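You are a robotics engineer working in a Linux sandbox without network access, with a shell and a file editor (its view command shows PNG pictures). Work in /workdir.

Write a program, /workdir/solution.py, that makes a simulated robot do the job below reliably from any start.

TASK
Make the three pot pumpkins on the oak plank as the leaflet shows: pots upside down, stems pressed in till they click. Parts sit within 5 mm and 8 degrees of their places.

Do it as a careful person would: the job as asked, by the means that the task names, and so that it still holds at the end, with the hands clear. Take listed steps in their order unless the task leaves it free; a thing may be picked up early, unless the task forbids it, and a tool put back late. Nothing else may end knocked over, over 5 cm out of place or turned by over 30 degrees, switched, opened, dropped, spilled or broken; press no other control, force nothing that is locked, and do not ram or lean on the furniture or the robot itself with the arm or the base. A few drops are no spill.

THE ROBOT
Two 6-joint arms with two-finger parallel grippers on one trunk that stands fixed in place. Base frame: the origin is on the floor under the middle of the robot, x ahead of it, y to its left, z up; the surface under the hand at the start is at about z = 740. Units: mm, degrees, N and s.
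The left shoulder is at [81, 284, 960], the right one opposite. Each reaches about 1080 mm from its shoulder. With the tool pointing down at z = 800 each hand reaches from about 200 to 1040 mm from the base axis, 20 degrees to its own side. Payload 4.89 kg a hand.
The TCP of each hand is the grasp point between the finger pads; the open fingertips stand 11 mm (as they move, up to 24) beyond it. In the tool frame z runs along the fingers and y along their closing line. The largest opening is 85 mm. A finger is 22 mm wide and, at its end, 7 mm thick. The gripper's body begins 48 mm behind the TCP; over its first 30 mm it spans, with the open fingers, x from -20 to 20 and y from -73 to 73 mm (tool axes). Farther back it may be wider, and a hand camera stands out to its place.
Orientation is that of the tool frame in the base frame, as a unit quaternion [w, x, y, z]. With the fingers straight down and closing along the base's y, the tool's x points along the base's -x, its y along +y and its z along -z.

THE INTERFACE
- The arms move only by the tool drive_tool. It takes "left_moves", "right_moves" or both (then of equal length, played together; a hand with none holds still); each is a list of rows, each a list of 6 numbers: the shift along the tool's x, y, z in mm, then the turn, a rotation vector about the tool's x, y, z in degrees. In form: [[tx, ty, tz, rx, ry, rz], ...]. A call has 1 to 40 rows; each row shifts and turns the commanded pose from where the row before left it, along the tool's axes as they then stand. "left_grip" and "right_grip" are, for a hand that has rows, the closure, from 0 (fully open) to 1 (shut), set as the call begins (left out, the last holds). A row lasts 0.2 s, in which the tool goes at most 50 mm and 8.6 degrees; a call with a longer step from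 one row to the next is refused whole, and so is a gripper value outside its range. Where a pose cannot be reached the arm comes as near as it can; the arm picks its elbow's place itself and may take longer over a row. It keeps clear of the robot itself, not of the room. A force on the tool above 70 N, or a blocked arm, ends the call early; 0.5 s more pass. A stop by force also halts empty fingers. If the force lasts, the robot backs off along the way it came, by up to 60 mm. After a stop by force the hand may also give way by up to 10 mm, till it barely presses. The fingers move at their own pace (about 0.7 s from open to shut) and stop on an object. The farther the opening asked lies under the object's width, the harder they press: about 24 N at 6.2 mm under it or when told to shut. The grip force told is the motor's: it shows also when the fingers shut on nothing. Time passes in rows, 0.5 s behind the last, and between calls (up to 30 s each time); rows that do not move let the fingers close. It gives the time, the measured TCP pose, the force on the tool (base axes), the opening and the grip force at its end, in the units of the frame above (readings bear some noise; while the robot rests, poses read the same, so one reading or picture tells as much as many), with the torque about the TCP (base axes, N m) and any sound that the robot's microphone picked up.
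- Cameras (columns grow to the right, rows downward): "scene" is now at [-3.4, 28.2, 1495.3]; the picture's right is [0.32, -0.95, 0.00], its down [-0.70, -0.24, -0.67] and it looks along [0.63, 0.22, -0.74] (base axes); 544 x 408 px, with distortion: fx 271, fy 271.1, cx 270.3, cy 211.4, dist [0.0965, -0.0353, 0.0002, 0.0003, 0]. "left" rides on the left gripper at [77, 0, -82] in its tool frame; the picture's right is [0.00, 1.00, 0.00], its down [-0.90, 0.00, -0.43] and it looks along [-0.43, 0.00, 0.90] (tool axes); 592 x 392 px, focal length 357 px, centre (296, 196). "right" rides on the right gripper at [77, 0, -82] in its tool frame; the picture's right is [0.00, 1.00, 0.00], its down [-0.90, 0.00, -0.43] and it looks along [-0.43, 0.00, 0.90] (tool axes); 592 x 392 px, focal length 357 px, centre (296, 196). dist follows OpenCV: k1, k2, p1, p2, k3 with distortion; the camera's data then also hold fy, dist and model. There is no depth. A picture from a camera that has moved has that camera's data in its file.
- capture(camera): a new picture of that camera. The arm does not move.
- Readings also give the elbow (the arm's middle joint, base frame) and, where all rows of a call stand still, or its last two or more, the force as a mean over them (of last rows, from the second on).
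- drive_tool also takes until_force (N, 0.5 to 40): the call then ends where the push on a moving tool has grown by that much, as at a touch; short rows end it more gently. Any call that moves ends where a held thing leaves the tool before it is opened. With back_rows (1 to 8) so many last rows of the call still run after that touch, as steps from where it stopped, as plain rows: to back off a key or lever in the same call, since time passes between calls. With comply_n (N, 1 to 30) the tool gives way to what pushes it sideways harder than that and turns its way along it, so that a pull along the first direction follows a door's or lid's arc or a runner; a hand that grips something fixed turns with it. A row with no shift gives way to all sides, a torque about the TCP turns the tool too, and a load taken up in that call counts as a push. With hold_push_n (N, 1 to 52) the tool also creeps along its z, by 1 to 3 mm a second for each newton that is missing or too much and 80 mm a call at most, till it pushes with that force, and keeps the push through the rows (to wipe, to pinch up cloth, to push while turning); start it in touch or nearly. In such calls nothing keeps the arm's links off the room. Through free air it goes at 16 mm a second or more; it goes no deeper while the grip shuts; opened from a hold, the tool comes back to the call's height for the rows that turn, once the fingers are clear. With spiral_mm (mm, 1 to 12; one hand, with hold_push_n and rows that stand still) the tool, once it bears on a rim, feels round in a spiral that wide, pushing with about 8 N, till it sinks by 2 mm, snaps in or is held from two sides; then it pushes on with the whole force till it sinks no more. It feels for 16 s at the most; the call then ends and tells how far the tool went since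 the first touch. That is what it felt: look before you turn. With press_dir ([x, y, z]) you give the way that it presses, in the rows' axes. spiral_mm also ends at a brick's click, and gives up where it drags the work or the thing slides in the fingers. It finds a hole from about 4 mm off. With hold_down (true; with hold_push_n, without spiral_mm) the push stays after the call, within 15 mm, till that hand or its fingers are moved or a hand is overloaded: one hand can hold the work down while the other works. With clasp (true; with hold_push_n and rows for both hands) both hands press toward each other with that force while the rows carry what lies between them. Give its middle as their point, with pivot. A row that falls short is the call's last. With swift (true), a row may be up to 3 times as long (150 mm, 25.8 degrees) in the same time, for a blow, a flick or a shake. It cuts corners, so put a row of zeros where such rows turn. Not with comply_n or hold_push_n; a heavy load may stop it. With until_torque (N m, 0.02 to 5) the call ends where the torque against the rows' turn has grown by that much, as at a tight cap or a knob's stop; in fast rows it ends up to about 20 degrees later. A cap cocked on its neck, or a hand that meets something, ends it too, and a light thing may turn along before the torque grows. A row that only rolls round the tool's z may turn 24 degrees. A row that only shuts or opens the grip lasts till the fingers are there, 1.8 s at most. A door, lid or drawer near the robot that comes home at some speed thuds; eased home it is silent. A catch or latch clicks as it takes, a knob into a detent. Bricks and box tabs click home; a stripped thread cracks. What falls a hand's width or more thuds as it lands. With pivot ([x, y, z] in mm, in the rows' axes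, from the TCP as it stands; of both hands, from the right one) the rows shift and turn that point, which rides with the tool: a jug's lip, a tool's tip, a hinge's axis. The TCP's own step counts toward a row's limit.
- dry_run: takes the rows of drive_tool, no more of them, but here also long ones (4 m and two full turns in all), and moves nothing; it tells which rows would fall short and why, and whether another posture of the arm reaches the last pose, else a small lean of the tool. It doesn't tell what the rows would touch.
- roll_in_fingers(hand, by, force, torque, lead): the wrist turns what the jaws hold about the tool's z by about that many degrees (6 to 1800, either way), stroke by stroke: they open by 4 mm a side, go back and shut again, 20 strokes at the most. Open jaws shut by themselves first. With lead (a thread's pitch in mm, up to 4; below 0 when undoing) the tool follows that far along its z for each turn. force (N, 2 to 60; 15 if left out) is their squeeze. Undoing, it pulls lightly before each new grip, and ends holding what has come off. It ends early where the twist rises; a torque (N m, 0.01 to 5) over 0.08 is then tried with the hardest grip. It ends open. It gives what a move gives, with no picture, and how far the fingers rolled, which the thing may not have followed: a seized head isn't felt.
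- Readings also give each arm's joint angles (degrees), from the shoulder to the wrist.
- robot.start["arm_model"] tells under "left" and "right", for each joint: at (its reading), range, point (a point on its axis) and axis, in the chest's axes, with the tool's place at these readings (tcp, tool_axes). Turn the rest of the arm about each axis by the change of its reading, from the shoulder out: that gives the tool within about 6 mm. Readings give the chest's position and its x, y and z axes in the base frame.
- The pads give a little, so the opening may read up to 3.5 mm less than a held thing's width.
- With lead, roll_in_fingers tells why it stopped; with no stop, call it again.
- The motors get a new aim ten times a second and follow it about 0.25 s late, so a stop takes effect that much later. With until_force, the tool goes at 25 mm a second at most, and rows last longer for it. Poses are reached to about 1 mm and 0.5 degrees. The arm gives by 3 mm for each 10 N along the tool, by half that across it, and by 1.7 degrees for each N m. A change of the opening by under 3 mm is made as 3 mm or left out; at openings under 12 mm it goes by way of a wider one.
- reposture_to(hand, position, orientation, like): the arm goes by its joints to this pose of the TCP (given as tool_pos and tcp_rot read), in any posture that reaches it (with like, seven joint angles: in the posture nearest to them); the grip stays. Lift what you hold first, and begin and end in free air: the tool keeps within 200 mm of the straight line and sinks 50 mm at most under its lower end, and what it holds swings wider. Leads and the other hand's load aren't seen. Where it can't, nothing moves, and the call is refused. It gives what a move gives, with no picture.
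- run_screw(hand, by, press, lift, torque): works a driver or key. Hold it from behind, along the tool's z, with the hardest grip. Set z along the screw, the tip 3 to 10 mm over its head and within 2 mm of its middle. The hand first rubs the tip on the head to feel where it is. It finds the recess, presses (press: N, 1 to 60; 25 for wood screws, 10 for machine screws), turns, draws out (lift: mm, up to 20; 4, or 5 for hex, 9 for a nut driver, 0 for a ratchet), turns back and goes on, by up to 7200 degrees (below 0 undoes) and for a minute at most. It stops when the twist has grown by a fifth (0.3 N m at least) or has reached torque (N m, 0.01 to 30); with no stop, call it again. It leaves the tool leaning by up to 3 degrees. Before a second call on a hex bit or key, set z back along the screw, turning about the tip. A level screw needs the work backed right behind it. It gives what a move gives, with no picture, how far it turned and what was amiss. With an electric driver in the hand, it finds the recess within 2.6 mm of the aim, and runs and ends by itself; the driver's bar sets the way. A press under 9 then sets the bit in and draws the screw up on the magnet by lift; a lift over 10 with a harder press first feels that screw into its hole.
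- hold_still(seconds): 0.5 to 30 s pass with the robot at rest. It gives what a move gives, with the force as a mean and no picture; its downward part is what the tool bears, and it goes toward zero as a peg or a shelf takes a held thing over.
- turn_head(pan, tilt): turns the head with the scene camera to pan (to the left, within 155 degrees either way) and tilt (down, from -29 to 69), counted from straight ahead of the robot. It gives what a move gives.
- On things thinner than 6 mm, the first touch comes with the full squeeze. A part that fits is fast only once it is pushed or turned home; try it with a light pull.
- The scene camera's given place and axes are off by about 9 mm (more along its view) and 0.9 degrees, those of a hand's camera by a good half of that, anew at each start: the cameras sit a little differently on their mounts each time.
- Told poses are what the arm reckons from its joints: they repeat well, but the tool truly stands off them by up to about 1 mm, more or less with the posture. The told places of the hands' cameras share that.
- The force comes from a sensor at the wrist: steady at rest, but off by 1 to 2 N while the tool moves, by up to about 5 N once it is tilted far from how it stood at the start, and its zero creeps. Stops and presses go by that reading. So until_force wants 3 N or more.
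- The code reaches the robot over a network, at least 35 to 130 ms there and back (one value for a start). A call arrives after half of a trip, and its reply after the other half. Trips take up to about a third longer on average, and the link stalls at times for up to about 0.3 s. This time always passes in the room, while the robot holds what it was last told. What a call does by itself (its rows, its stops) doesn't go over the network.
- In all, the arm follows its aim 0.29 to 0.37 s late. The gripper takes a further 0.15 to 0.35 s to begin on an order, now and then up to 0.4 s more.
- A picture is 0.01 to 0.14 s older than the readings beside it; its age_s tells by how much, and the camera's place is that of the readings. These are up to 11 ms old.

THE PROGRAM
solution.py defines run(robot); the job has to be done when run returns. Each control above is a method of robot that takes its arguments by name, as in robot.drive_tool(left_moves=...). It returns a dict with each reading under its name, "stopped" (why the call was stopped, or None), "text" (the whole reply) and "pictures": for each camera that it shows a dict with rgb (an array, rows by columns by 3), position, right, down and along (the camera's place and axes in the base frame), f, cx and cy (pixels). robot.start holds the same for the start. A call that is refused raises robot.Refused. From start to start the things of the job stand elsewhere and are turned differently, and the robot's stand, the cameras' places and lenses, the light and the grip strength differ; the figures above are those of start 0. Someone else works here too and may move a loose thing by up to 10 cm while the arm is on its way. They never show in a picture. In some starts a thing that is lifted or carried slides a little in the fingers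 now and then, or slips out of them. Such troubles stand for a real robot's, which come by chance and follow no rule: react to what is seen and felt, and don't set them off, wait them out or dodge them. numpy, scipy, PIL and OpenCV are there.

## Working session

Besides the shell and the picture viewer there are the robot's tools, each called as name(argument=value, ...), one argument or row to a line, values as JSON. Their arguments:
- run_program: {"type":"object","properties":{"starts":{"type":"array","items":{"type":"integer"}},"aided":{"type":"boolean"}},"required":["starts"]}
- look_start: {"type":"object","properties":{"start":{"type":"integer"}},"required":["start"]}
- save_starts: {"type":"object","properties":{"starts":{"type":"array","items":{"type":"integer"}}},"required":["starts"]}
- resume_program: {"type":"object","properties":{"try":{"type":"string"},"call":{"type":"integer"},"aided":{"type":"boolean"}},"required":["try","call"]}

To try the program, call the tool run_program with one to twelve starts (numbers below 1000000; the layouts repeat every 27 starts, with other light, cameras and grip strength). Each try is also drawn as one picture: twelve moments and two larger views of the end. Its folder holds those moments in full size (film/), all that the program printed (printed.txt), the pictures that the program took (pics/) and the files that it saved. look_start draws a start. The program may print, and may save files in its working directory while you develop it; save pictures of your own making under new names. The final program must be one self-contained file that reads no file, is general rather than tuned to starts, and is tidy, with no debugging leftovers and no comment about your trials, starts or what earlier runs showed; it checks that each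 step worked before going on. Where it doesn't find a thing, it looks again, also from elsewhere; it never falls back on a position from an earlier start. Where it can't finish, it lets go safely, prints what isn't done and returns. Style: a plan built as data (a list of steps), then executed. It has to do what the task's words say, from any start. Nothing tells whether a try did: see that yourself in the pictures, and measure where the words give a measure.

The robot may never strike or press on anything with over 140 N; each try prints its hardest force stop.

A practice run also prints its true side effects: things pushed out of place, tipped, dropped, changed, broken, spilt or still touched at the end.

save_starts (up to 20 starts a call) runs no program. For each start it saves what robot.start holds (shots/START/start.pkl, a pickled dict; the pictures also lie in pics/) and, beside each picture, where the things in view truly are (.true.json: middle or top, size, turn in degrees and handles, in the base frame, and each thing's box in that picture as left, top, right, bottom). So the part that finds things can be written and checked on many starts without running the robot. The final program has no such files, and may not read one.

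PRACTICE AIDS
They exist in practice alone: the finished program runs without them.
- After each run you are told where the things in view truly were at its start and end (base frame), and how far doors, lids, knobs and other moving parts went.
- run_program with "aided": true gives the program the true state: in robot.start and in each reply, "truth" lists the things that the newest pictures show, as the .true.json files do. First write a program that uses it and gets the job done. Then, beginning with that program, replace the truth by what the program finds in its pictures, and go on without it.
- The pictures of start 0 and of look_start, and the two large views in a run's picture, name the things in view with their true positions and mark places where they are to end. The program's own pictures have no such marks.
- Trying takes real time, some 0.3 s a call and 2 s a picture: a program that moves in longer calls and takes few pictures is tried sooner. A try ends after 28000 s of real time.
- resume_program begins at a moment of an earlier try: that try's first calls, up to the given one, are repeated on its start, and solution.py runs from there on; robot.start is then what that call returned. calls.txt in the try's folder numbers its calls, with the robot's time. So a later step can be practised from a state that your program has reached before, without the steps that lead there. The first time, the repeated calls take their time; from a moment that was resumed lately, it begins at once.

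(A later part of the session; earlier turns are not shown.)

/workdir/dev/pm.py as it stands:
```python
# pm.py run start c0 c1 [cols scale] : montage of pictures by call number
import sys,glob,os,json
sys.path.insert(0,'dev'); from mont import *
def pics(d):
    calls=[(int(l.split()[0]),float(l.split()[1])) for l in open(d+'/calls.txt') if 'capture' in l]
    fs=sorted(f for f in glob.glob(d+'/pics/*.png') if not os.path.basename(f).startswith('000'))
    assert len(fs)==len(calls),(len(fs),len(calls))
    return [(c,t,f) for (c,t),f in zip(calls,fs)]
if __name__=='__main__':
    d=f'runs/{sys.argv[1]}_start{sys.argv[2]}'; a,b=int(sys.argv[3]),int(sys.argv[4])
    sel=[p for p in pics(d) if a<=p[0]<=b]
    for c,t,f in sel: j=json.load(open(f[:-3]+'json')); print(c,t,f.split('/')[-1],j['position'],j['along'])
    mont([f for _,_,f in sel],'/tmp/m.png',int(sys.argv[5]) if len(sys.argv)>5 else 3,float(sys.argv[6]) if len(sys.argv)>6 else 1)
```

View /tmp/m.png

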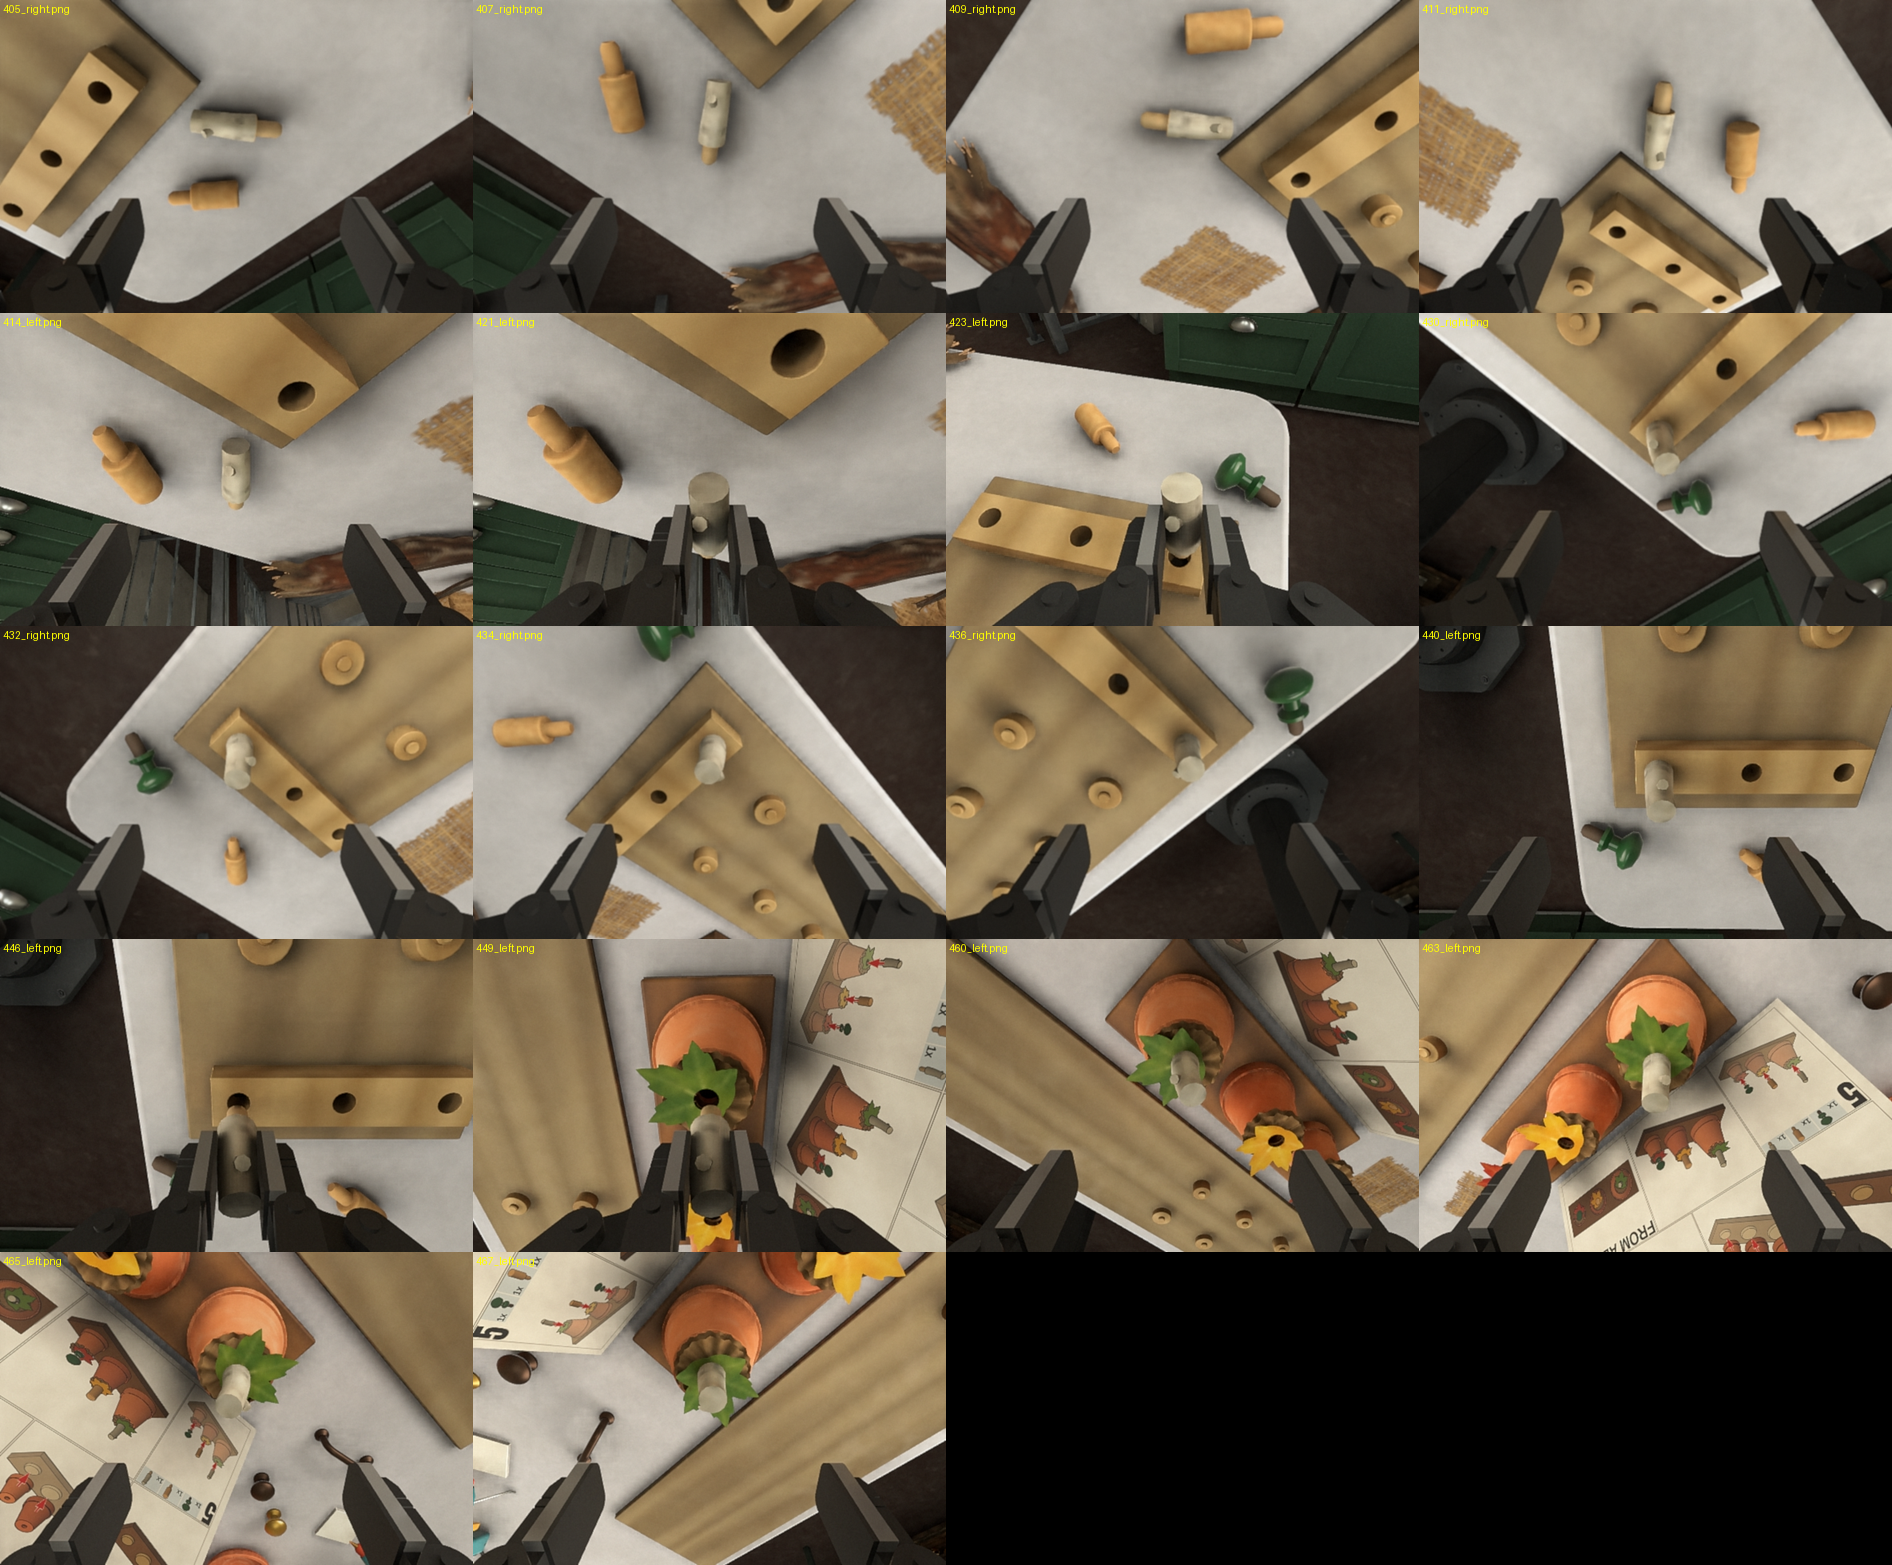

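```bash
cd /workdir; awk '{printf "%s:%s%s ", $1, $2, ($4=="capture"?"C":"")}' runs/027_start141/calls.txt | tr ' ' '\n' | tail -220 | tr '\n' ' '; echo; python3 dev/pm.py 027 141 370 500 6 0.55
```

```text
343:845.9 344:846.0C 345:847.7 346:848.6 347:852.2 348:854.2 349:856.2 350:856.3C 351:864.3 352:866.2 353:866.4C 354:867.5 355:870.9 356:872.3 357:874.4 358:876.9 359:877.0C 360:881.2 361:881.3C 362:885.7 363:889.1 364:889.2C 365:893.4 366:893.5C 367:898.2 368:898.3C 369:902.5 370:902.6C 371:906.4 372:911.0 373:911.1C 374:914.8 375:914.9C 376:918.5 377:918.6C 378:922.3 379:922.4C 380:937.1 381:937.2C 382:938.9 383:939.9 384:943.5 385:945.1 386:946.8 387:946.9C 388:958.3 389:958.4C 390:959.7 391:964.8 392:966.1 393:968.3 394:973.1 395:973.2C 396:976.9 397:977.0C 398:980.6 399:980.7C 400:984.4 401:984.5C 402:1001.6 403:1007.2 404:1007.3C 405:1009.0 406:1010.0 407:1013.6 408:1015.0 409:1016.9 410:1017.0C 411:1022.5 412:1024.0 413:1026.9 414:1027.0C 415:1031.2 416:1031.3C 417:1043.8 418:1048.4 419:1048.6C 420:1052.2 421:1052.3C 422:1055.9 423:1056.0C 424:1059.7 425:1059.8C 426:1076.2 427:1076.3C 428:1078.0 429:1079.0 430:1082.5 431:1084.1 432:1085.9 433:1086.0C 434:1095.7 435:1095.8C 436:1097.0 437:1101.8 438:1103.2 439:1105.3 440:1109.8 441:1109.9C 442:1113.6 443:1113.7C 444:1117.3 445:1117.4C 446:1121.1 447:1121.2C 448:1139.6 449:1146.0 450:1146.1C 451:1147.9 452:1148.8 453:1152.4 454:1154.0 455:1155.7 456:1155.8C 457:1163.8 458:1165.8 459:1166.0C 460:1169.9 461:1174.8 462:1176.2 463:1177.5 464:1178.9 465:1180.3 466:1181.7 467:1183.0 468:1185.2 469:1187.8 470:1188.0C 471:1191.6 472:1191.7C 473:1195.3 474:1195.5C 475:1199.1 476:1199.2C 477:1213.5 478:1213.6C 479:1217.9 480:1218.0C 481:1222.6 482:1222.7C 483:1226.9 484:1227.0C 485:1231.2 486:1234.5 487:1234.6C 488:1238.9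 489:1239.0C 490:1248.4 491:1248.5C 492:1252.8 493:1252.9C 494:1257.6 495:1257.7C 496:1261.9 497:1262.0C 498:1266.4 499:1266.5C 500:1270.8 501:1270.9C 502:1278.0 503:1278.2C 504:1279.9 505:1280.8 506:1284.4 507:1286.4 508:1288.4 509:1288.5C 510:1296.9 511:1298.9 512:1299.0C 513:1300.1 514:1305.0 515:1306.3 516:1307.7 517:1309.1 518:1310.4 519:1311.8 520:1313.4 521:1315.6 522:1318.0 523:1318.1C 524:1322.4 525:1322.5C 526:1327.3 527:1327.4C 528:1331.6 529:1331.8C 530:1336.3 531:1336.4C 532:1340.6 533:1340.7C 534:1345.1 535:1345.2C 536:1349.5 537:1349.6C 538:1360.4 539:1366.4 540:1366.5C 541:1368.4 542:1369.4 543:1373.0 544:1374.5 545:1376.5 546:1376.6C 547:1387.2 548:1389.2 549:1389.3C 550:1390.4 551:1395.2 552:1396.5 553:1397.9 554:1399.3 555:1400.6 556:1402.9 557:1405.1 558:1407.7 559:1407.8C 560:1412.1 561:1412.2C 562:1416.7 
370 902.6 416_left.png [735.1, 110.1, 1028.8] [0.2543, 0.4417, -0.8604]
373 911.1 419_right.png [809.8, -120.4, 922.3] [-0.3591, -0.3541, -0.8635]
375 914.9 421_right.png [694.3, -122.0, 919.2] [0.3579, -0.3613, -0.861]
377 918.6 423_right.png [695.3, -239.6, 920.6] [0.3557, 0.3557, -0.8642]
379 922.4 425_right.png [811.4, -239.7, 919.4] [-0.3578, 0.3639, -0.86]
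381 937.2 428_right.png [645.6, -257.4, 871.8] [0.5685, 0.4082, -0.7142]
387 946.9 434_right.png [659.4, -247.6, 847.2] [0.5817, 0.4156, -0.6993]
389 958.4 436_right.png [599.5, -360.9, 920.5] [-0.3455, 0.6667, -0.6604]
395 973.2 442_right.png [625.6, -230.7, 952.2] [-0.3594, -0.3592, -0.8613]
397 977.0 444_right.png [508.4, -230.6, 952.6] [0.3585, -0.3596, -0.8615]
399 980.7 446_right.png [508.2, -346.7, 953.0] [0.3563, 0.3556, -0.8641]
401 984.5 448_right.png [624.7, -347.5, 953.0] [-0.3557, 0.3594, -0.8627]
404 1007.3 452_left.png [644.9, -208.7, 917.3] [-0.4561, -0.4653, -0.7586]
410 1017.0 458_left.png [634.9, -220.8, 894.4] [-0.4561, -0.4653, -0.7586]
414 1027.0 462_left.png [596.5, 30.8, 1054.9] [0.2514, -0.4399, -0.8622]
416 1031.3 464_left.png [596.4, -232.6, 1054.8] [0.2562, 0.4387, -0.8614]
419 1048.6 467_right.png [663.2, -113.4, 928.5] [-0.3564, -0.3633, -0.8609]
421 1052.3 469_right.png [548.8, -113.7, 929.2] [0.3527, -0.3627, -0.8625]
423 1056.0 472_right.png [548.6, -232.7, 927.8] [0.3608, 0.3633, -0.859]
425 1059.8 474_right.png [664.8, -231.0, 928.5] [-0.3594, 0.3621, -0.86]
427 1076.3 476_right.png [489.4, -166.1, 893.4] [0.6237, -0.0351, -0.7809]
433 1086.0 482_right.png [500.9, -168.1, 868.4] [0.6355, -0.0333, -0.7714]
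435 1095.8 484_right.png [577.4, -365.9, 921.4] [-0.1538, 0.7391, -0.6559]
441 1109.9 490_right.png [625.1, -231.5, 953.2] [-0.3584, -0.3568, -0.8627]
443 1113.7 493_right.png [508.4, -230.8, 952.7] [0.3604, -0.3611, -0.86]
445 1117.4 495_right.png [507.7, -346.6, 952.7] [0.3599, 0.3556, -0.8626]
447 1121.2 497_right.png [625.0, -346.9, 952.7] [-0.3598, 0.3585, -0.8614]
450 1146.1 500_left.png [594.6, -307.0, 957.3] [-0.1565, 0.0913, -0.9834]
456 1155.8 506_left.png [607.2, -315.1, 934.1] [-0.1617, 0.0918, -0.9826]
459 1166.0 509_left.png [793.2, 229.5, 1012.1] [-0.0018, -0.1967, -0.9804]
470 1188.0 521_left.png [851.0, 237.0, 1032.3] [-0.3547, -0.3597, -0.863]
472 1191.7 523_left.png [734.9, 237.4, 1031.2] [0.3564, -0.36, -0.8622]
474 1195.5 525_left.png [733.7, 121.0, 1031.4] [0.358, 0.3597, -0.8616]
476 1199.2 527_left.png [851.3, 120.9, 1032.4] [-0.3578, 0.3585, -0.8623]
478 1213.6 529_left.png [741.0, 154.0, 999.9] [0.2505, -0.4363, -0.8642]
480 1218.0 531_left.png [741.4, -17.8, 1000.5] [0.2518, 0.4322, -0.8659]
482 1222.7 533_left.png [732.6, 136.8, 1017.7] [0.2561, -0.4374, -0.862]
484 1227.0 535_left.png [732.8, -13.1, 1017.8] [0.2516, 0.4405, -0.8618]
487 1234.6 538_right.png [698.3, -168.3, 918.5] [0.2537, -0.4409, -0.861]
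489 1239.0 541_right.png [698.1, -310.1, 918.4] [0.2573, 0.4379, -0.8614]
491 1248.5 543_right.png [745.8, 55.6, 980.5] [0.2546, -0.436, -0.8632]
493 1252.9 545_right.png [745.9, -105.8, 980.1] [0.2549, 0.4356, -0.8632]
495 1257.7 547_right.png [735.7, 52.6, 1004.8] [0.254, -0.4363, -0.8632]
497 1262.0 549_right.png [735.4, -96.6, 1004.6] [0.2528, 0.4376, -0.8629]
499 1266.5 551_right.png [635.6, -311.9, 924.3] [0.2543, -0.4363, -0.8631]
```

View /tmp/m.png

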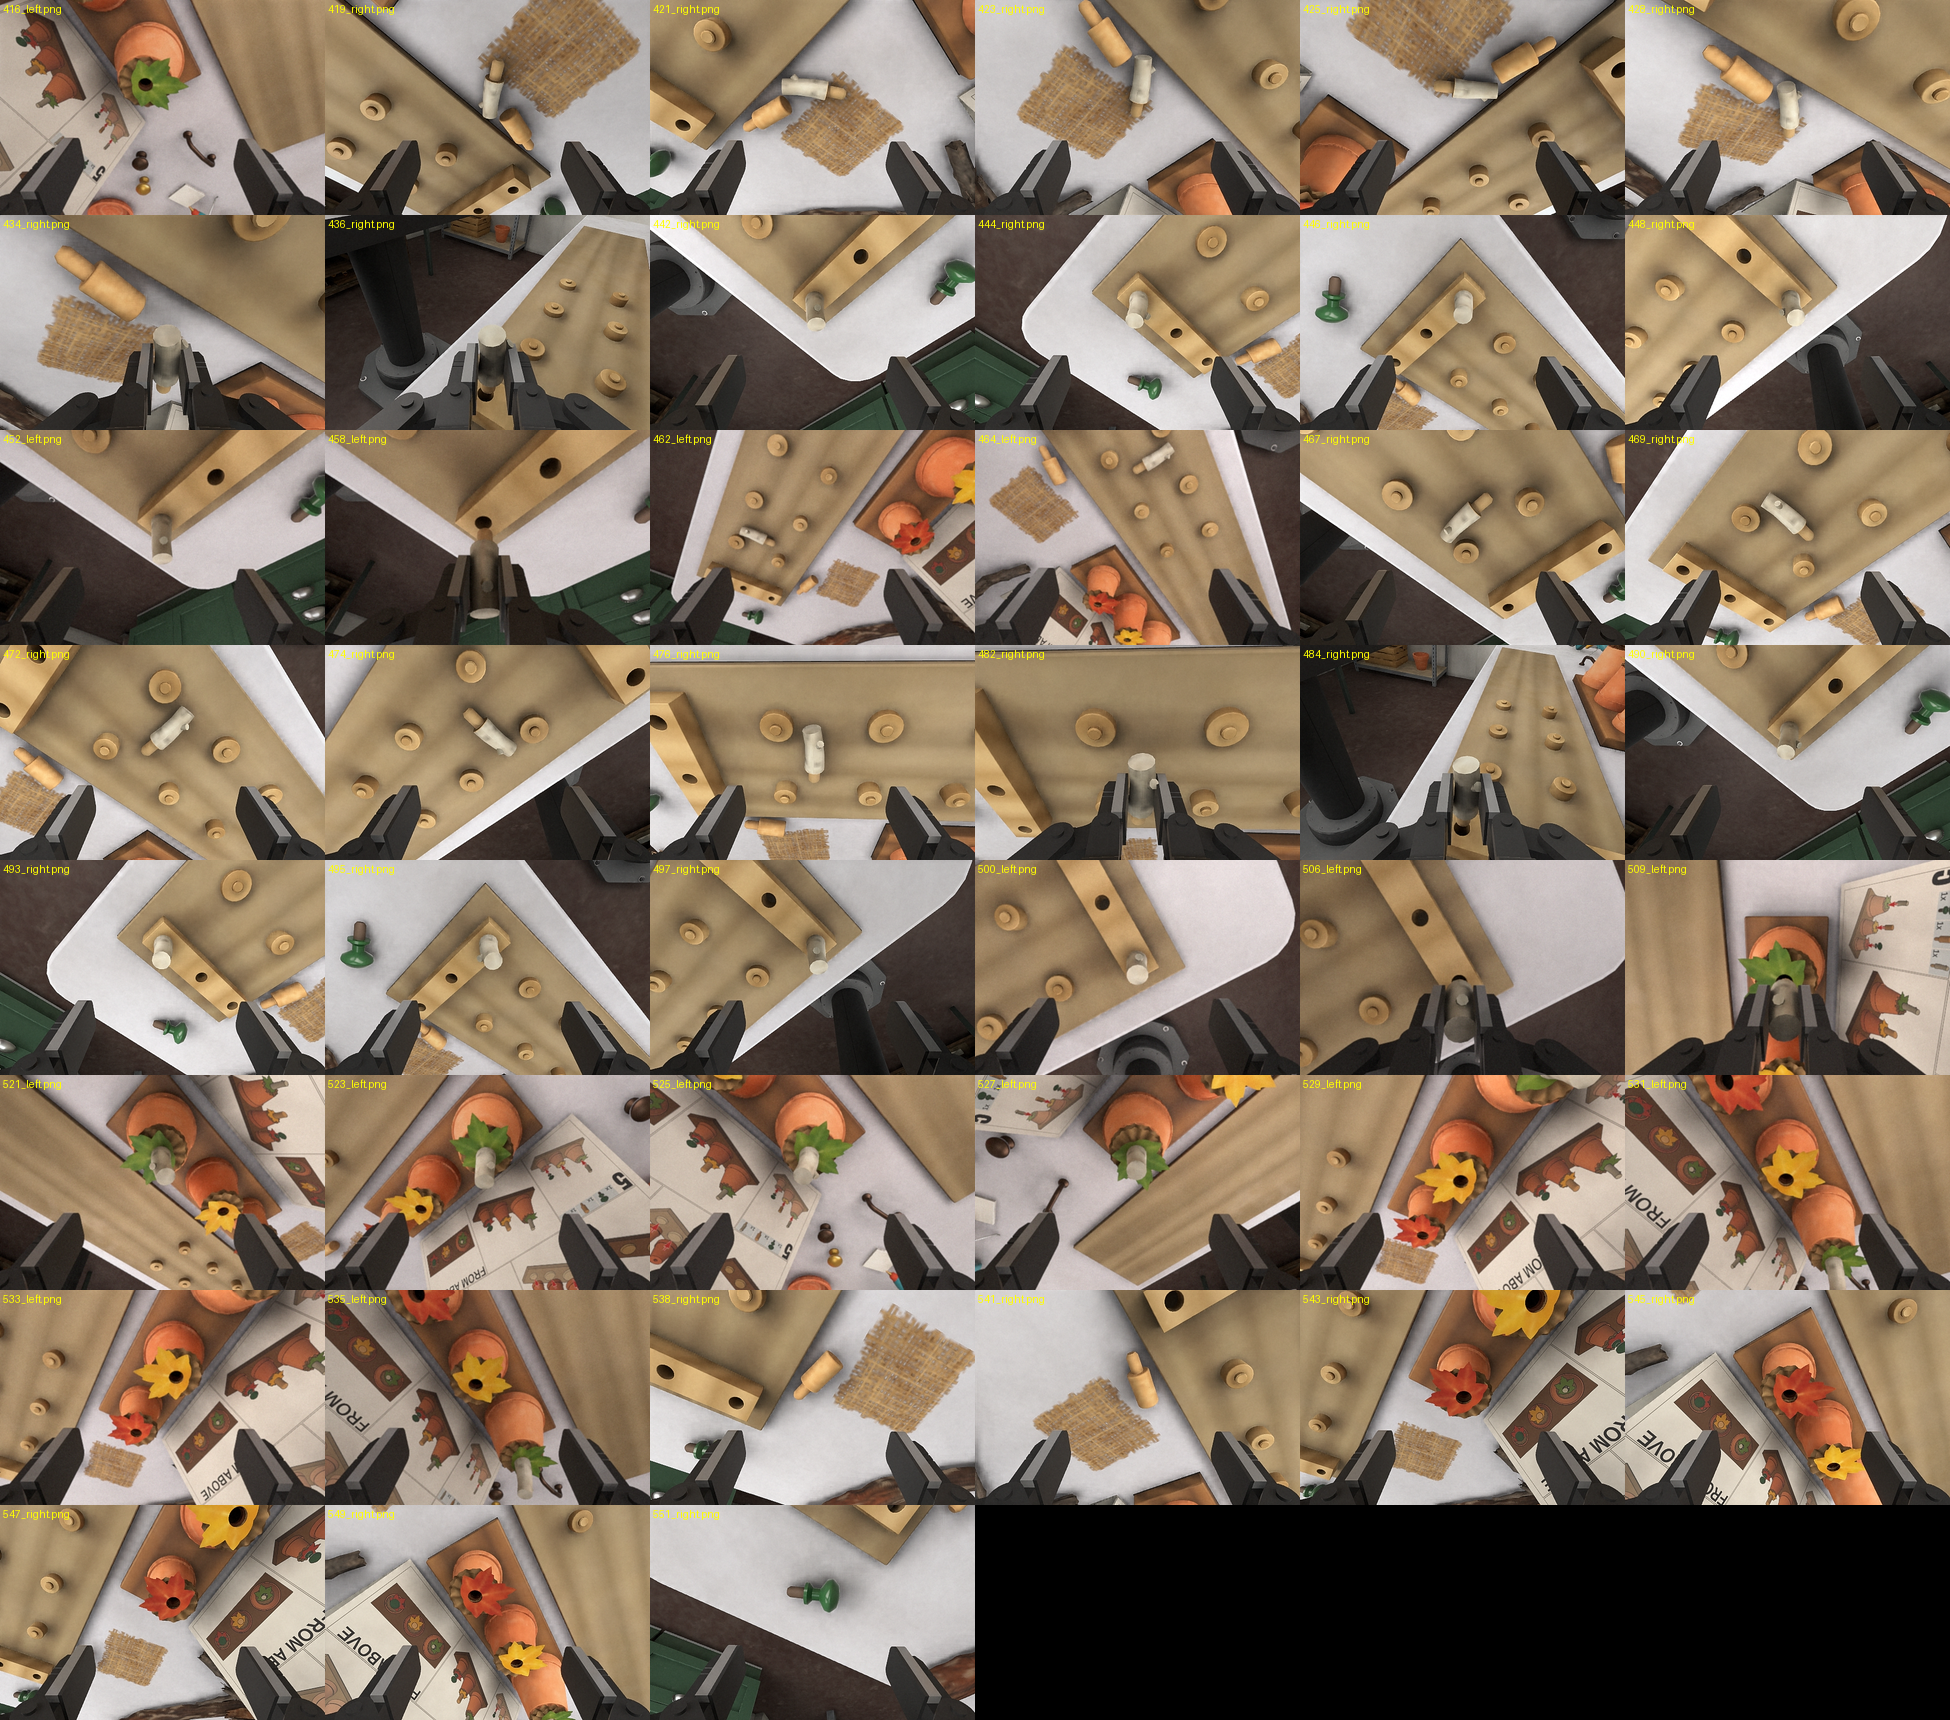

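```bash
cd /workdir; awk '{printf "%s:%s%s ", $1, $2, ($4=="capture"?"C":"")}' runs/027_start143/calls.txt | tr ' ' '\n' | sed -n 420,600p | tr '\n' ' '; echo; python3 dev/pm.py 027 143 440 560 6 0.55 | cut -d'[' -f1,2
```

```text
420:1039.9 421:1040.0C 422:1045.0 423:1045.2C 424:1052.1 425:1056.3 426:1056.4C 427:1058.0 428:1058.9 429:1062.5 430:1064.0 431:1065.7 432:1065.8C 433:1074.0 434:1074.1C 435:1075.2 436:1080.5 437:1082.0 438:1084.2 439:1088.2 440:1088.3C 441:1092.5 442:1092.6C 443:1098.3 444:1102.7 445:1102.8C 446:1104.4 447:1105.3 448:1108.9 449:1110.4 450:1112.3 451:1112.4C 452:1116.0 453:1117.7 454:1119.8 455:1122.6 456:1122.7C 457:1126.9 458:1127.0C 459:1135.4 460:1135.5C 461:1139.7 462:1139.8C 463:1144.0 464:1144.1C 465:1155.0 466:1155.2C 467:1159.4 468:1159.5C 469:1169.1 470:1169.2C 471:1173.4 472:1173.5C 473:1184.0 474:1187.3 475:1187.5C 476:1191.7 477:1191.8C 478:1199.9 479:1200.0C 480:1204.2 481:1204.3C 482:1214.3 483:1214.5C 484:1218.7 485:1218.8C 486:1223.0 487:1223.1C 488:1234.4 489:1234.5C 490:1238.2 491:1238.3C 492:1247.2 493:1250.1 494:1250.2C 495:1254.4 496:1254.5C 497:1264.2 498:1264.4C 499:1268.5 500:1268.7C 501:1276.9 502:1277.0C 503:1281.2 504:1281.3C 505:1285.6 506:1285.7C 507:1294.6 508:1298.7 509:1298.8C 510:1303.0 511:1303.1C 512:1311.3 513:1314.9 514:1315.0C 515:1319.2 516:1319.3C 517:1329.2 518:1329.3C 519:1332.1 520:1332.2C 521:1340.3 522:1340.5C 523:1345.9 524:1346.0C 525:1350.7 526:1350.8C 527:1360.5 528:1360.6C 529:1364.8 530:1364.9C 531:1374.3 532:1374.4C 533:1378.6 534:1378.7C 535:1389.6 536:1389.7C 537:1393.9 538:1394.0C 539:1398.2 540:1398.3C 541:1409.0 542:1409.1C 543:1413.3 544:1413.4C 545:1421.5 546:1421.6C 547:1425.8 548:1425.9C 549:1435.5 550:1435.6C 551:1439.8 552:1439.9C 553:1447.2 554:1447.3C 555:1451.4 556:1451.5C 557:1455.9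 558:1456.0C 559:1460.1 560:1460.2C 561:1464.4 562:1464.5C 563:1468.5 564:1468.7C 565:1475.8 566:1476.0C 567:1477.5 568:1478.5 569:1482.0 570:1483.9 571:1485.8 572:1486.0C 573:1497.5 574:1501.0 575:1501.2C 576:1502.2 577:1507.1 578:1508.4 579:1510.5 580:1514.1 581:1514.2C 582:1518.5 583:1518.6C 584:1527.4 585:1527.6C 586:1529.2 587:1530.1 588:1533.6 589:1535.2 590:1536.9 591:1537.0C 592:1548.8 593:1551.2 594:1553.1 595:1553.2C 596:1554.3 597:1559.0 598:1560.3 599:1561.7 600:1563.0 
440 1088.3 487_right.png [649.2, 33.0, 947.0] 
442 1092.6 489_right.png [649.5, -107.4, 946.7] 
445 1102.8 493_left.png [655.2, -36.0, 955.3] 
451 1112.4 499_left.png [641.2, -36.6, 932.3] 
456 1122.7 504_left.png [657.0, 35.0, 934.8] 
458 1127.0 506_left.png [656.5, -106.6, 934.1] 
460 1135.5 508_left.png [737.6, 34.4, 934.6] 
462 1139.8 510_left.png [616.3, -36.3, 934.8] 
464 1144.1 512_left.png [737.9, -107.2, 933.9] 
466 1155.2 514_left.png [621.4, 95.3, 1055.7] 
468 1159.5 517_left.png [621.1, -168.1, 1055.2] 
470 1169.2 519_left.png [634.5, 116.9, 1054.3] 
472 1173.5 521_left.png [633.5, -146.8, 1054.7] 
475 1187.5 524_right.png [633.5, -74.1, 1053.2] 
477 1191.8 526_right.png [634.8, -339.0, 1053.4] 
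479 1200.0 528_right.png [664.5, 104.9, 933.0] 
481 1204.3 530_right.png [662.8, -36.4, 932.1] 
483 1214.5 532_right.png [744.1, 103.6, 933.0] 
485 1218.8 534_right.png [623.0, 34.0, 933.0] 
487 1223.1 537_right.png [744.7, -37.3, 932.3] 
489 1234.5 539_right.png [703.1, 107.7, 984.1] 
491 1238.3 541_right.png [817.3, -193.7, 1024.4] 
494 1250.2 544_left.png [634.3, 336.3, 1053.5] 
496 1254.5 546_left.png [636.4, 72.5, 1054.2] 
498 1264.4 548_left.png [660.6, -34.9, 924.6] 
500 1268.7 550_left.png [661.9, -174.6, 925.2] 
502 1277.0 552_left.png [742.3, -34.7, 925.3] 
504 1281.3 554_left.png [621.0, -104.4, 923.0] 
506 1285.7 556_left.png [742.1, -176.5, 925.1] 
509 1298.8 560_right.png [815.2, -27.9, 1024.0] 
511 1303.1 562_right.png [844.5, -339.4, 1054.7] 
514 1315.0 565_left.png [845.8, 336.6, 1056.6] 
516 1319.3 567_left.png [819.0, 26.7, 1024.7] 
518 1329.3 569_left.png [884.3, 83.8, 855.4] 
520 1332.2 571_left.png [829.2, -69.7, 828.0] 
522 1340.5 573_left.png [920.3, -47.4, 921.6] 
524 1346.0 575_left.png [839.0, -26.2, 855.8] 
526 1350.8 577_left.png [971.2, 12.4, 932.5] 
528 1360.6 579_left.png [635.2, 557.0, 1053.3] 
530 1364.9 582_left.png [635.8, 293.0, 1054.5] 
532 1374.4 584_left.png [738.3, 227.8, 939.2] 
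534 1378.7 586_left.png [737.4, 87.0, 939.5] 
536 1389.7 588_left.png [820.1, 228.0, 939.7] 
538 1394.0 590_left.png [697.8, 157.5, 938.8] 
540 1398.3 592_left.png [819.7, 86.3, 938.4] 
542 1409.1 594_left.png [844.9, 556.0, 1054.9] 
544 1413.4 596_left.png [846.5, 292.6, 1056.3] 
546 1421.6 598_left.png [636.6, 777.3, 1056.0] 
548 1425.9 600_left.png [637.7, 512.4, 1055.6] 
550 1435.6 602_left.png [821.5, 821.3, 1024.2] 
552 1439.9 605_left.png [847.8, 512.6, 1056.4] 
554 1447.3 607_left.png [884.7, 279.4, 963.6] 
556 1451.5 609_left.png [858.5, 82.8, 963.9] 
558 1456.0 611_left.png [874.1, 277.1, 989.3] 
560 1460.2 613_left.png [850.7, 93.8, 989.8] 
```

View /tmp/m.png

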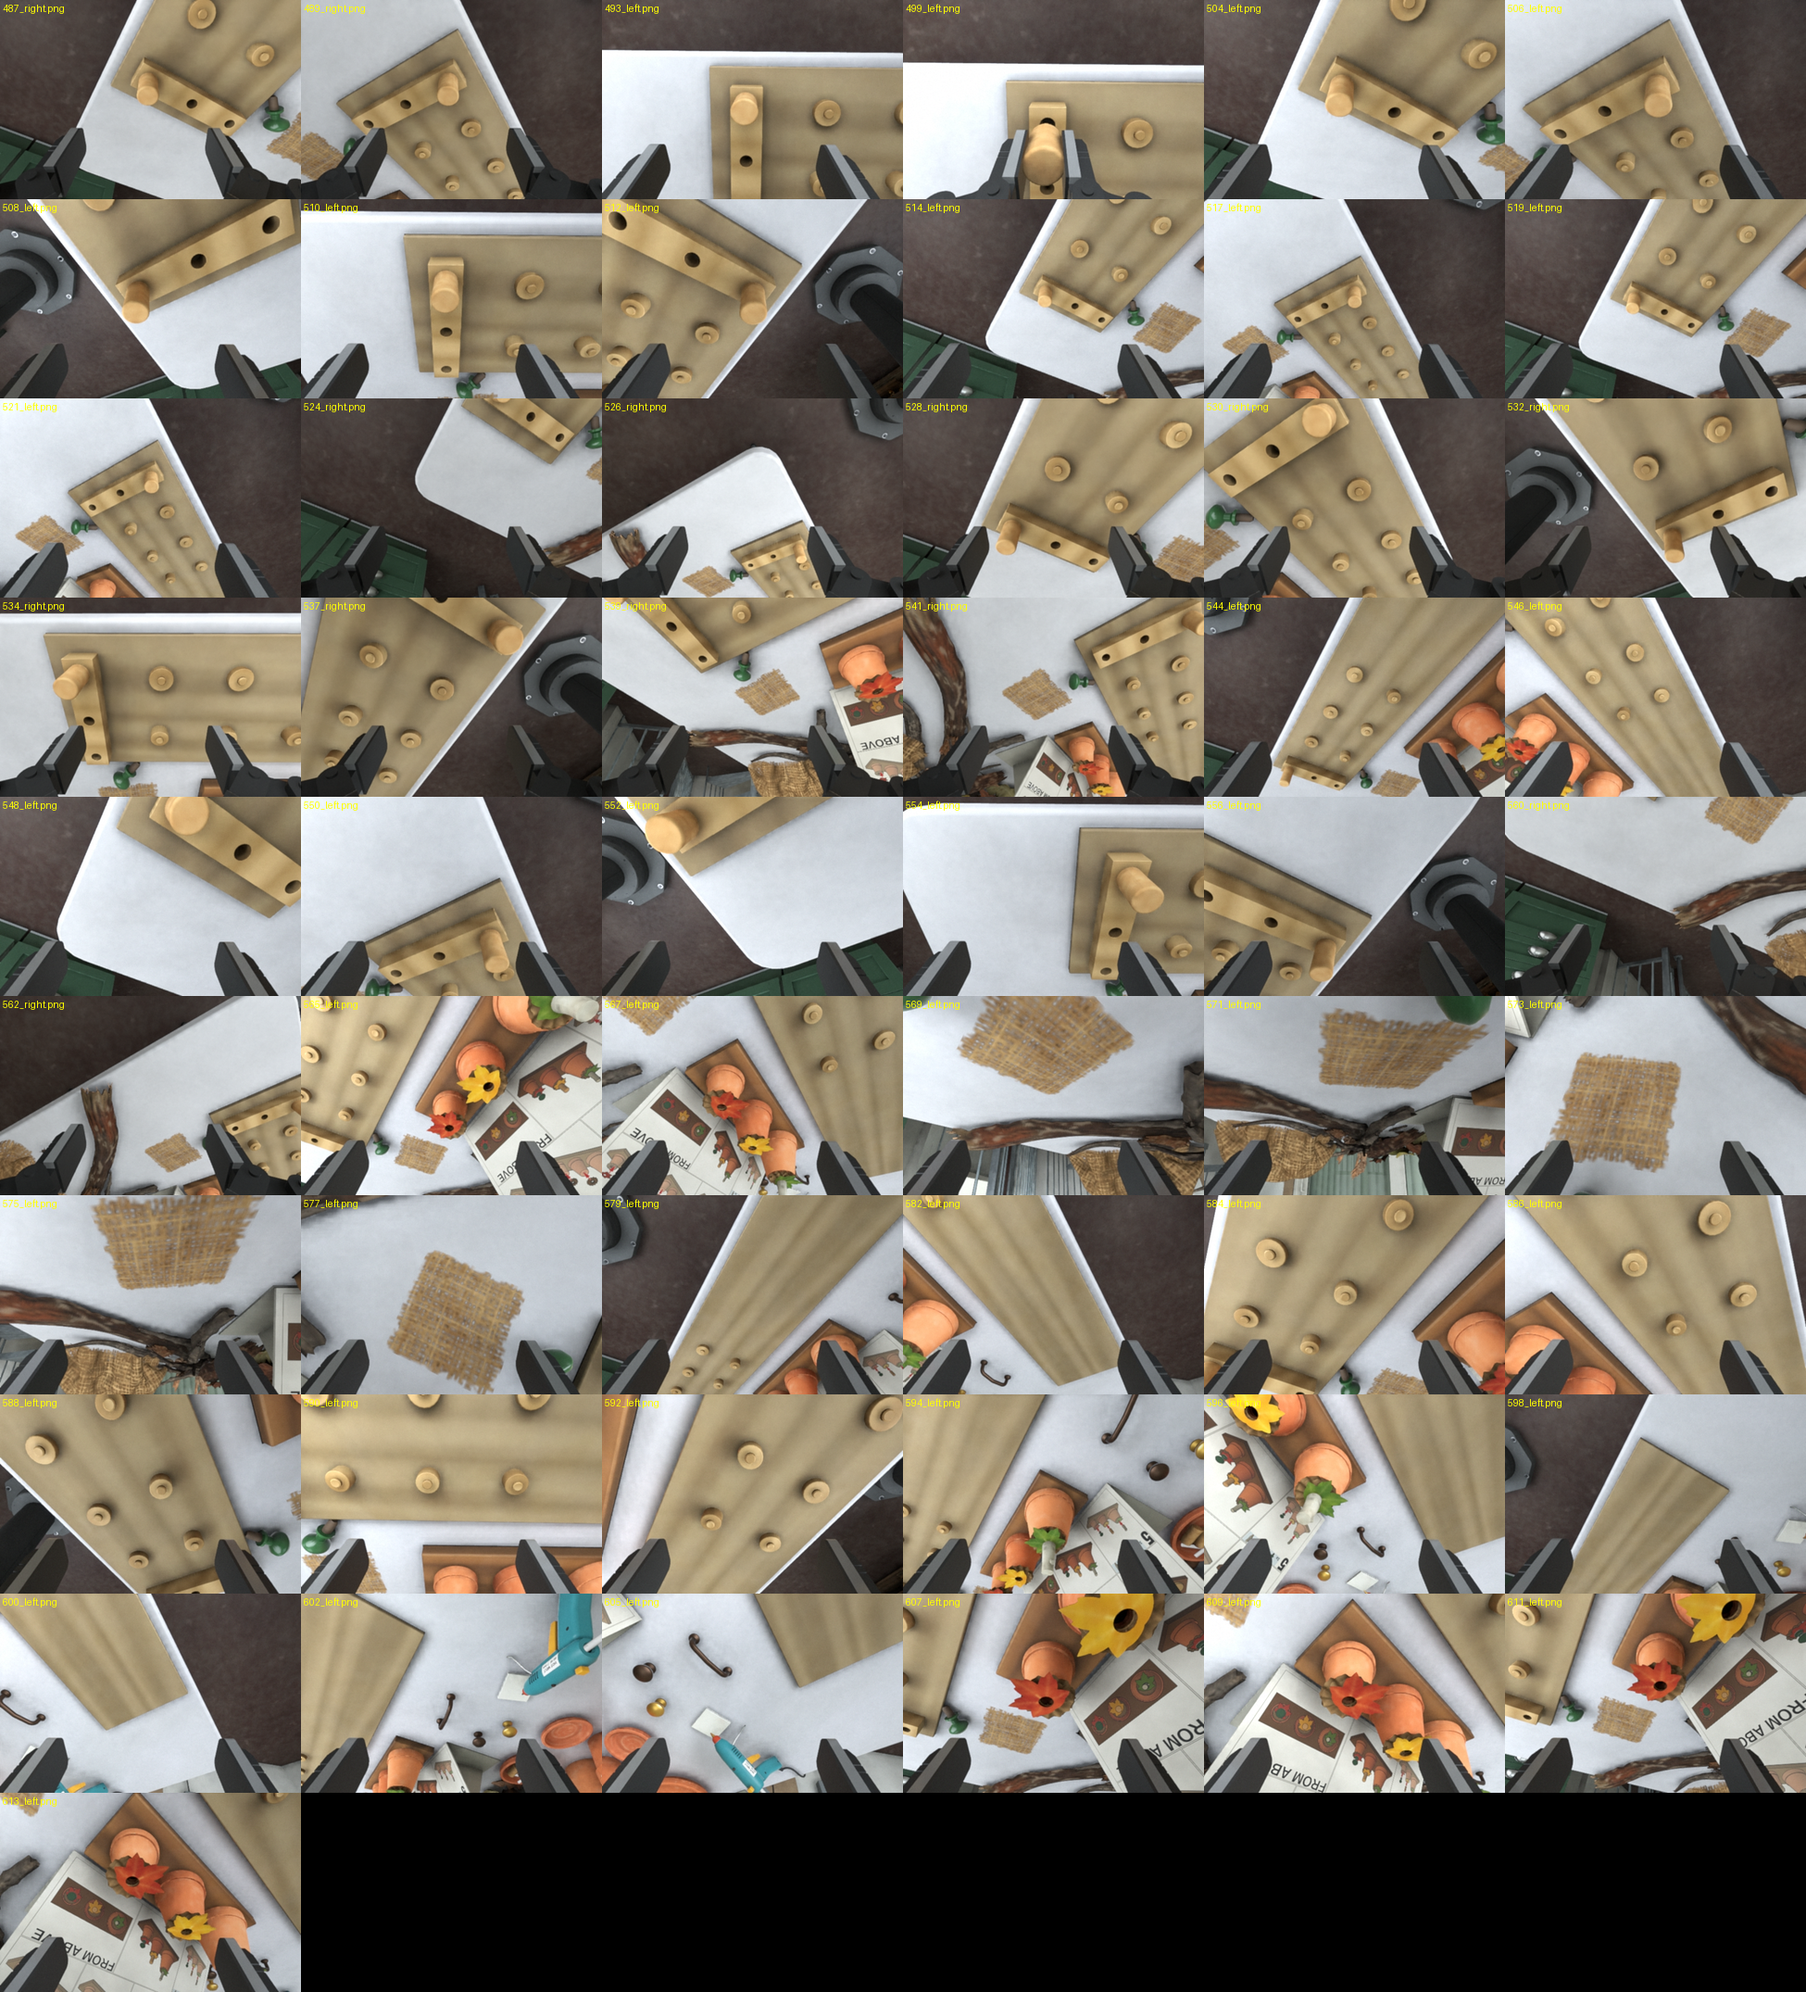

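```bash
cd /workdir; cat dev/lib2.py; cat dev/lib.py | head -80; grep -n "note" dev/p5_bench.py dev/p7_work.py | cut -c1-200
```

```text
import glob,os
PARTS_=sorted(os.path.basename(f)[:-3] for f in glob.glob('/workdir/dev/p[1-9]*.py')); exec(open('/workdir/dev/lib.py').read())
def note(*a): print(*a)
TN={'oak display plank':'plank','pumpkin parts board':'board','large pumpkin pot':'large pot','middle pumpkin pot':'middle pot','little pumpkin pot':'little pot','green maple leaf':'green leaf','yellow maple leaf':'yellow leaf','red maple leaf':'red leaf','birch twig stem':'birch stem','cork stem':'cork stem','green knob stem':'knob stem'}
class DA:
    def __init__(s,name): s.name=name; s.correction=np.eye(4); s.gap=85; s.held=None; s.cast=None
import re
@lru_cache(maxsize=None)
def logpos(d):
    out={}; last={}
    for l in open(d+'/log.txt'):
        m=re.match(r'  d\d+ t=\S+ (\w) n=\d+ to \[(.*?)\] err \[(.*?)\]',l)
        if m: last[m[1]]=np.array(m[2].split(),float)+np.array(m[3].split(),float)
        m=re.match(r'  v(\d+) ',l)
        if m: out[int(m[1])]=dict(last)
    return out
def toolof(d,n,o):
    if 'tool' in o: return o['tool']
    p=o['picture']; T=pose(p['position'],Rotation.from_matrix(np.array([p[k] for k in ('right','down','along')]).T).as_matrix())@inv(MOUNT)
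    q=logpos(d).get(n,{}).get(o['arm'][0])
    if q is not None: T[:3,3]=q
    return T
@lru_cache(maxsize=None)
def castof(d,h):
    for f in sorted(glob.glob(d+'/v*.pkl')):
        o=pickle.load(open(f,'rb'))
        if o['arm']==h:
            if 'cast' in o: return o['cast']
            a=DA(h); a.tool=np.eye(4); View(o['picture'],a); return a.cast
def loadrun(d,sel=None):
    arms={h:DA(h) for h in ('left','right')}; V={}
    for h in arms: arms[h].cast=castof(d,h)
    for f in sorted(glob.glob(d+'/v*.pkl')):
        n=int(f[-7:-4])
        if sel is not None and n not in sel: continue
        o=pickle.load(open(f,'rb')); a=arms[o['arm']]; a.gap=o['gap']; a.correction=o['correction']; a.tool=toolof(d,n,o); v=View(o['picture'],a); v.o=o; v.n=n; V[n]=v
    if os.path.exists(d+'/he.pkl'):
        for h,c in pickle.load(open(d+'/he.pkl','rb')).items(): arms[h].correction=c
    return (list(V.values()) if sel is None else V),arms
def truth(V):
    out={}
    for v in V:
        for t in v.o['truth'] or []:
            if t['name'] in TN: out[TN[t['name']]]=t
    return out
SURV=sorted(glob.glob('/workdir/runs/010_*'))
def restore(d,n=-1):
    f=sorted(glob.glob(d+'/v*.pkl'))[n]; o=pickle.load(open(f,'rb')); st=int(d.split('start')[1])
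    class R: start=pickle.load(open(f'shots/{st%27}/start.pkl','rb'))
    b=Bench(R)
    for k,T in o['poses'].items(): b.things[k].pose=T
    if b.plank.pose is not None: b.fence()
    for a in b.arms: a.aim=a.home; a.cast=castof(d,a.name)
    arm=b.arms[o['arm']=='right']; arm.correction=o['correction']; arm.reading=dict(arm.reading); arm.reading[arm.name+'_finger_gap']=o['gap']
    T=toolof(d,int(f[-7:-4]),o); arm.aim=T
    q=Rotation.from_matrix(T[:3,:3]).as_quat(); arm.reading[arm.name+'_tool_pos']=T[:3,3]; arm.reading[arm.name+'_tcp_rot']=[q[3],*q[:3]]
    v=View(o['picture'],arm); v.o=o
    if o['held']: arm.held=b.things[o['held']]; arm.grip=o['grip']; arm.grasp=Grasp(inv(arm.grip),o['gap']+1,min(o['gap']+17,85),0)
    return b,arm,v
def settool(arm,T):
    q=Rotation.from_matrix(T[:3,:3]).as_quat(); arm.reading[arm.name+'_tool_pos']=T[:3,3]; arm.reading[arm.name+'_tcp_rot']=[q[3],*q[:3]]; arm.aim=T
import glob,pickle,time,os
from PIL import Image, ImageDraw
for _f in PARTS_: exec(compile(open(f'/workdir/dev/{_f}.py').read(),_f,'exec'),globals())
np.set_printoptions(precision=2,suppress=True,linewidth=170)
HE=pickle.load(open('/workdir/dev/he.pkl','rb'))
class Cam0:
    def __init__(s,x,gap=85): s.correction=twist(x[:6]); s.gap=gap; s.held=None
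def loadv(run,n,start=0):
    o=pickle.load(open(glob.glob(f'runs/{run}_start{start}/cap{n:02d}*.pkl')[0],'rb')); h,p=list(o['pictures'].items())[0]
    return View(p,Cam0(HE[start,h],o['state'][h+'_finger_gap'] if 'state' in o else 85))
def overlay(v,items,size=420,pad=15,solids=(),step=1.5):
    px=[v.outline(s,T,solids,step)[1] for s,T in items]; a=np.vstack(px)
    if len(a)==0: a=np.array([[0,0],[592,392.]])
    c=(a.min(0)+a.max(0))/2; k=size/(np.ptp(a,axis=0).max()+2*pad)
    M=np.array([[k,0,size/2-k*c[0]],[0,k,size/2-k*c[1]]])
    im=cv2.warpAffine(v.rgb,M,(size,size),flags=cv2.INTER_CUBIC)
    for p in a: cv2.circle(im,tuple(np.int32((p*k+M[:,2])*16)),18,(0,255,255),-1,cv2.LINE_AA,4)
    return im
def sheet(ims,cols,out='pics/a.png'):
    w=max(m.shape[1] for m in ims);h=max(m.shape[0] for m in ims)
    W=np.zeros((h*((len(ims)+cols-1)//cols),w*cols,3),np.uint8)
    for i,m in enumerate(ims): W[i//cols*h:i//cols*h+m.shape[0],i%cols*w:i%cols*w+m.shape[1]]=m
    Image.fromarray(W).save(out)
def rect(v,O,U,V,u0,u1,v0,v1,s,grid=5):
    u,w=np.meshgrid(u0+(np.arange((u1-u0)*s)+.5)/s,v1-(np.arange((v1-v0)*s)+.5)/s)
    q=v.project(np.array(O)+u[...,None]*unit(U)+w[...,None]*unit(V)).astype('f')
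    im=Image.fromarray(cv2.remap(v.rgb,q[...,0],q[...,1],cv2.INTER_CUBIC)); d=ImageDraw.Draw(im)
    for a in range(int(np.ceil(u0/grid))*grid,u1,grid):
        for b in range(int(np.ceil(v0/grid))*grid,v1+1,grid):
            x,y=(a-u0)*s,(v1-b)*s; r=1 if (a%(2*grid) or b%(2*grid)) else 3
            d.line([x-r,y,x+r,y],fill=(0,255,255)); d.line([x,y-r,x,y+r],fill=(0,255,255))
        if a%(2*grid)==0: d.text(((a-u0)*s+2,2),str(a),fill=(255,0,255))
    for b in range(int(np.ceil(v0/(2*grid)))*2*grid,v1,2*grid): d.text((2,(v1-b)*s),str(b),fill=(255,0,255))
    return np.array(im)
def boxes_on(v,group,T):
    im=cv2.resize(v.rgb,None,fx=2,fy=2,interpolation=cv2.INTER_CUBIC)
    im=np.uint8(255*(im/255.)**.6)
    for s,o in group.members:
        c=np.array(list(itertools.product(*s.box.T)))+o; p=v.project(apply(T,c))*2+.5
        for i in range(8):
            for b in (1,2,4):
                if not i&b: cv2.line(im,tuple(np.int32(p[i]*16)),tuple(np.int32(p[i|b]*16)),(255,0,0),1,cv2.LINE_AA,4)
    return im
dev/p5_bench.py:142:        note_view(self, view)  # DEV
dev/p5_bench.py:237:            note("    try", round(_, 2), apply(guess, thing.shape.box.mean(0)), round(fits[-1].merit, 2), fits[-1].points)  # DEV
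dev/p5_bench.py:252:            note_fit("measure", thing, seen)  # DEV
dev/p5_bench.py:257:            note_fit("search near", thing, result)  # DEV
dev/p5_bench.py:276:            note_fit("search", thing, result)  # DEV
dev/p5_bench.py:288:            note_fit("first", self.board, fits[0]); note_fit("first", self.plank, fits[1])  # DEV
dev/p5_bench.py:320:        note_fit("stock", self.board, self.settle(self.board, self.board.pose, views, 1)); note_fit("stock", self.plank, self.settle(self.plank, self.plank.pose, views, 1))  # DEV
dev/p5_bench.py:328:                note_fit("stock", thing, result)  # DEV
dev/p7_work.py:21:        note_fit("confirm", thing, result)  # DEV
dev/p7_work.py:49:        note_fit("hold", thing, result, inv(view.tool) @ result.pose @ inv(before))  # DEV
dev/p7_work.py:54:        if result is not unmoved: note_fit("hold wide", thing, result, inv(view.tool) @ result.pose @ inv(before))  # DEV
dev/p7_work.py:140:            note("lowered", arm.held.name, round(height, 1), aside)  # DEV
dev/p7_work.py:154:        note("pressed", thing.name, thing.clicked, arm.force, round(touch - arm.tool[2, 3], 1))  # DEV
dev/p7_work.py:193:                note("mishap in hand:", trouble)  # DEV
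dev/p7_work.py:251:        note("sits?", step.part, off[:3, 3], round(angle(off[:3, 2], Z), 1), round(twisted, 1))  # DEV
dev/p7_work.py:286:                note("mishap:", trouble)  # DEV
dev/p7_work.py:304:                        note("STEP", step, "call", _T["calls"])  # DEV
dev/p7_work.py:307:                    note("postponed:", trouble)  # DEV
```

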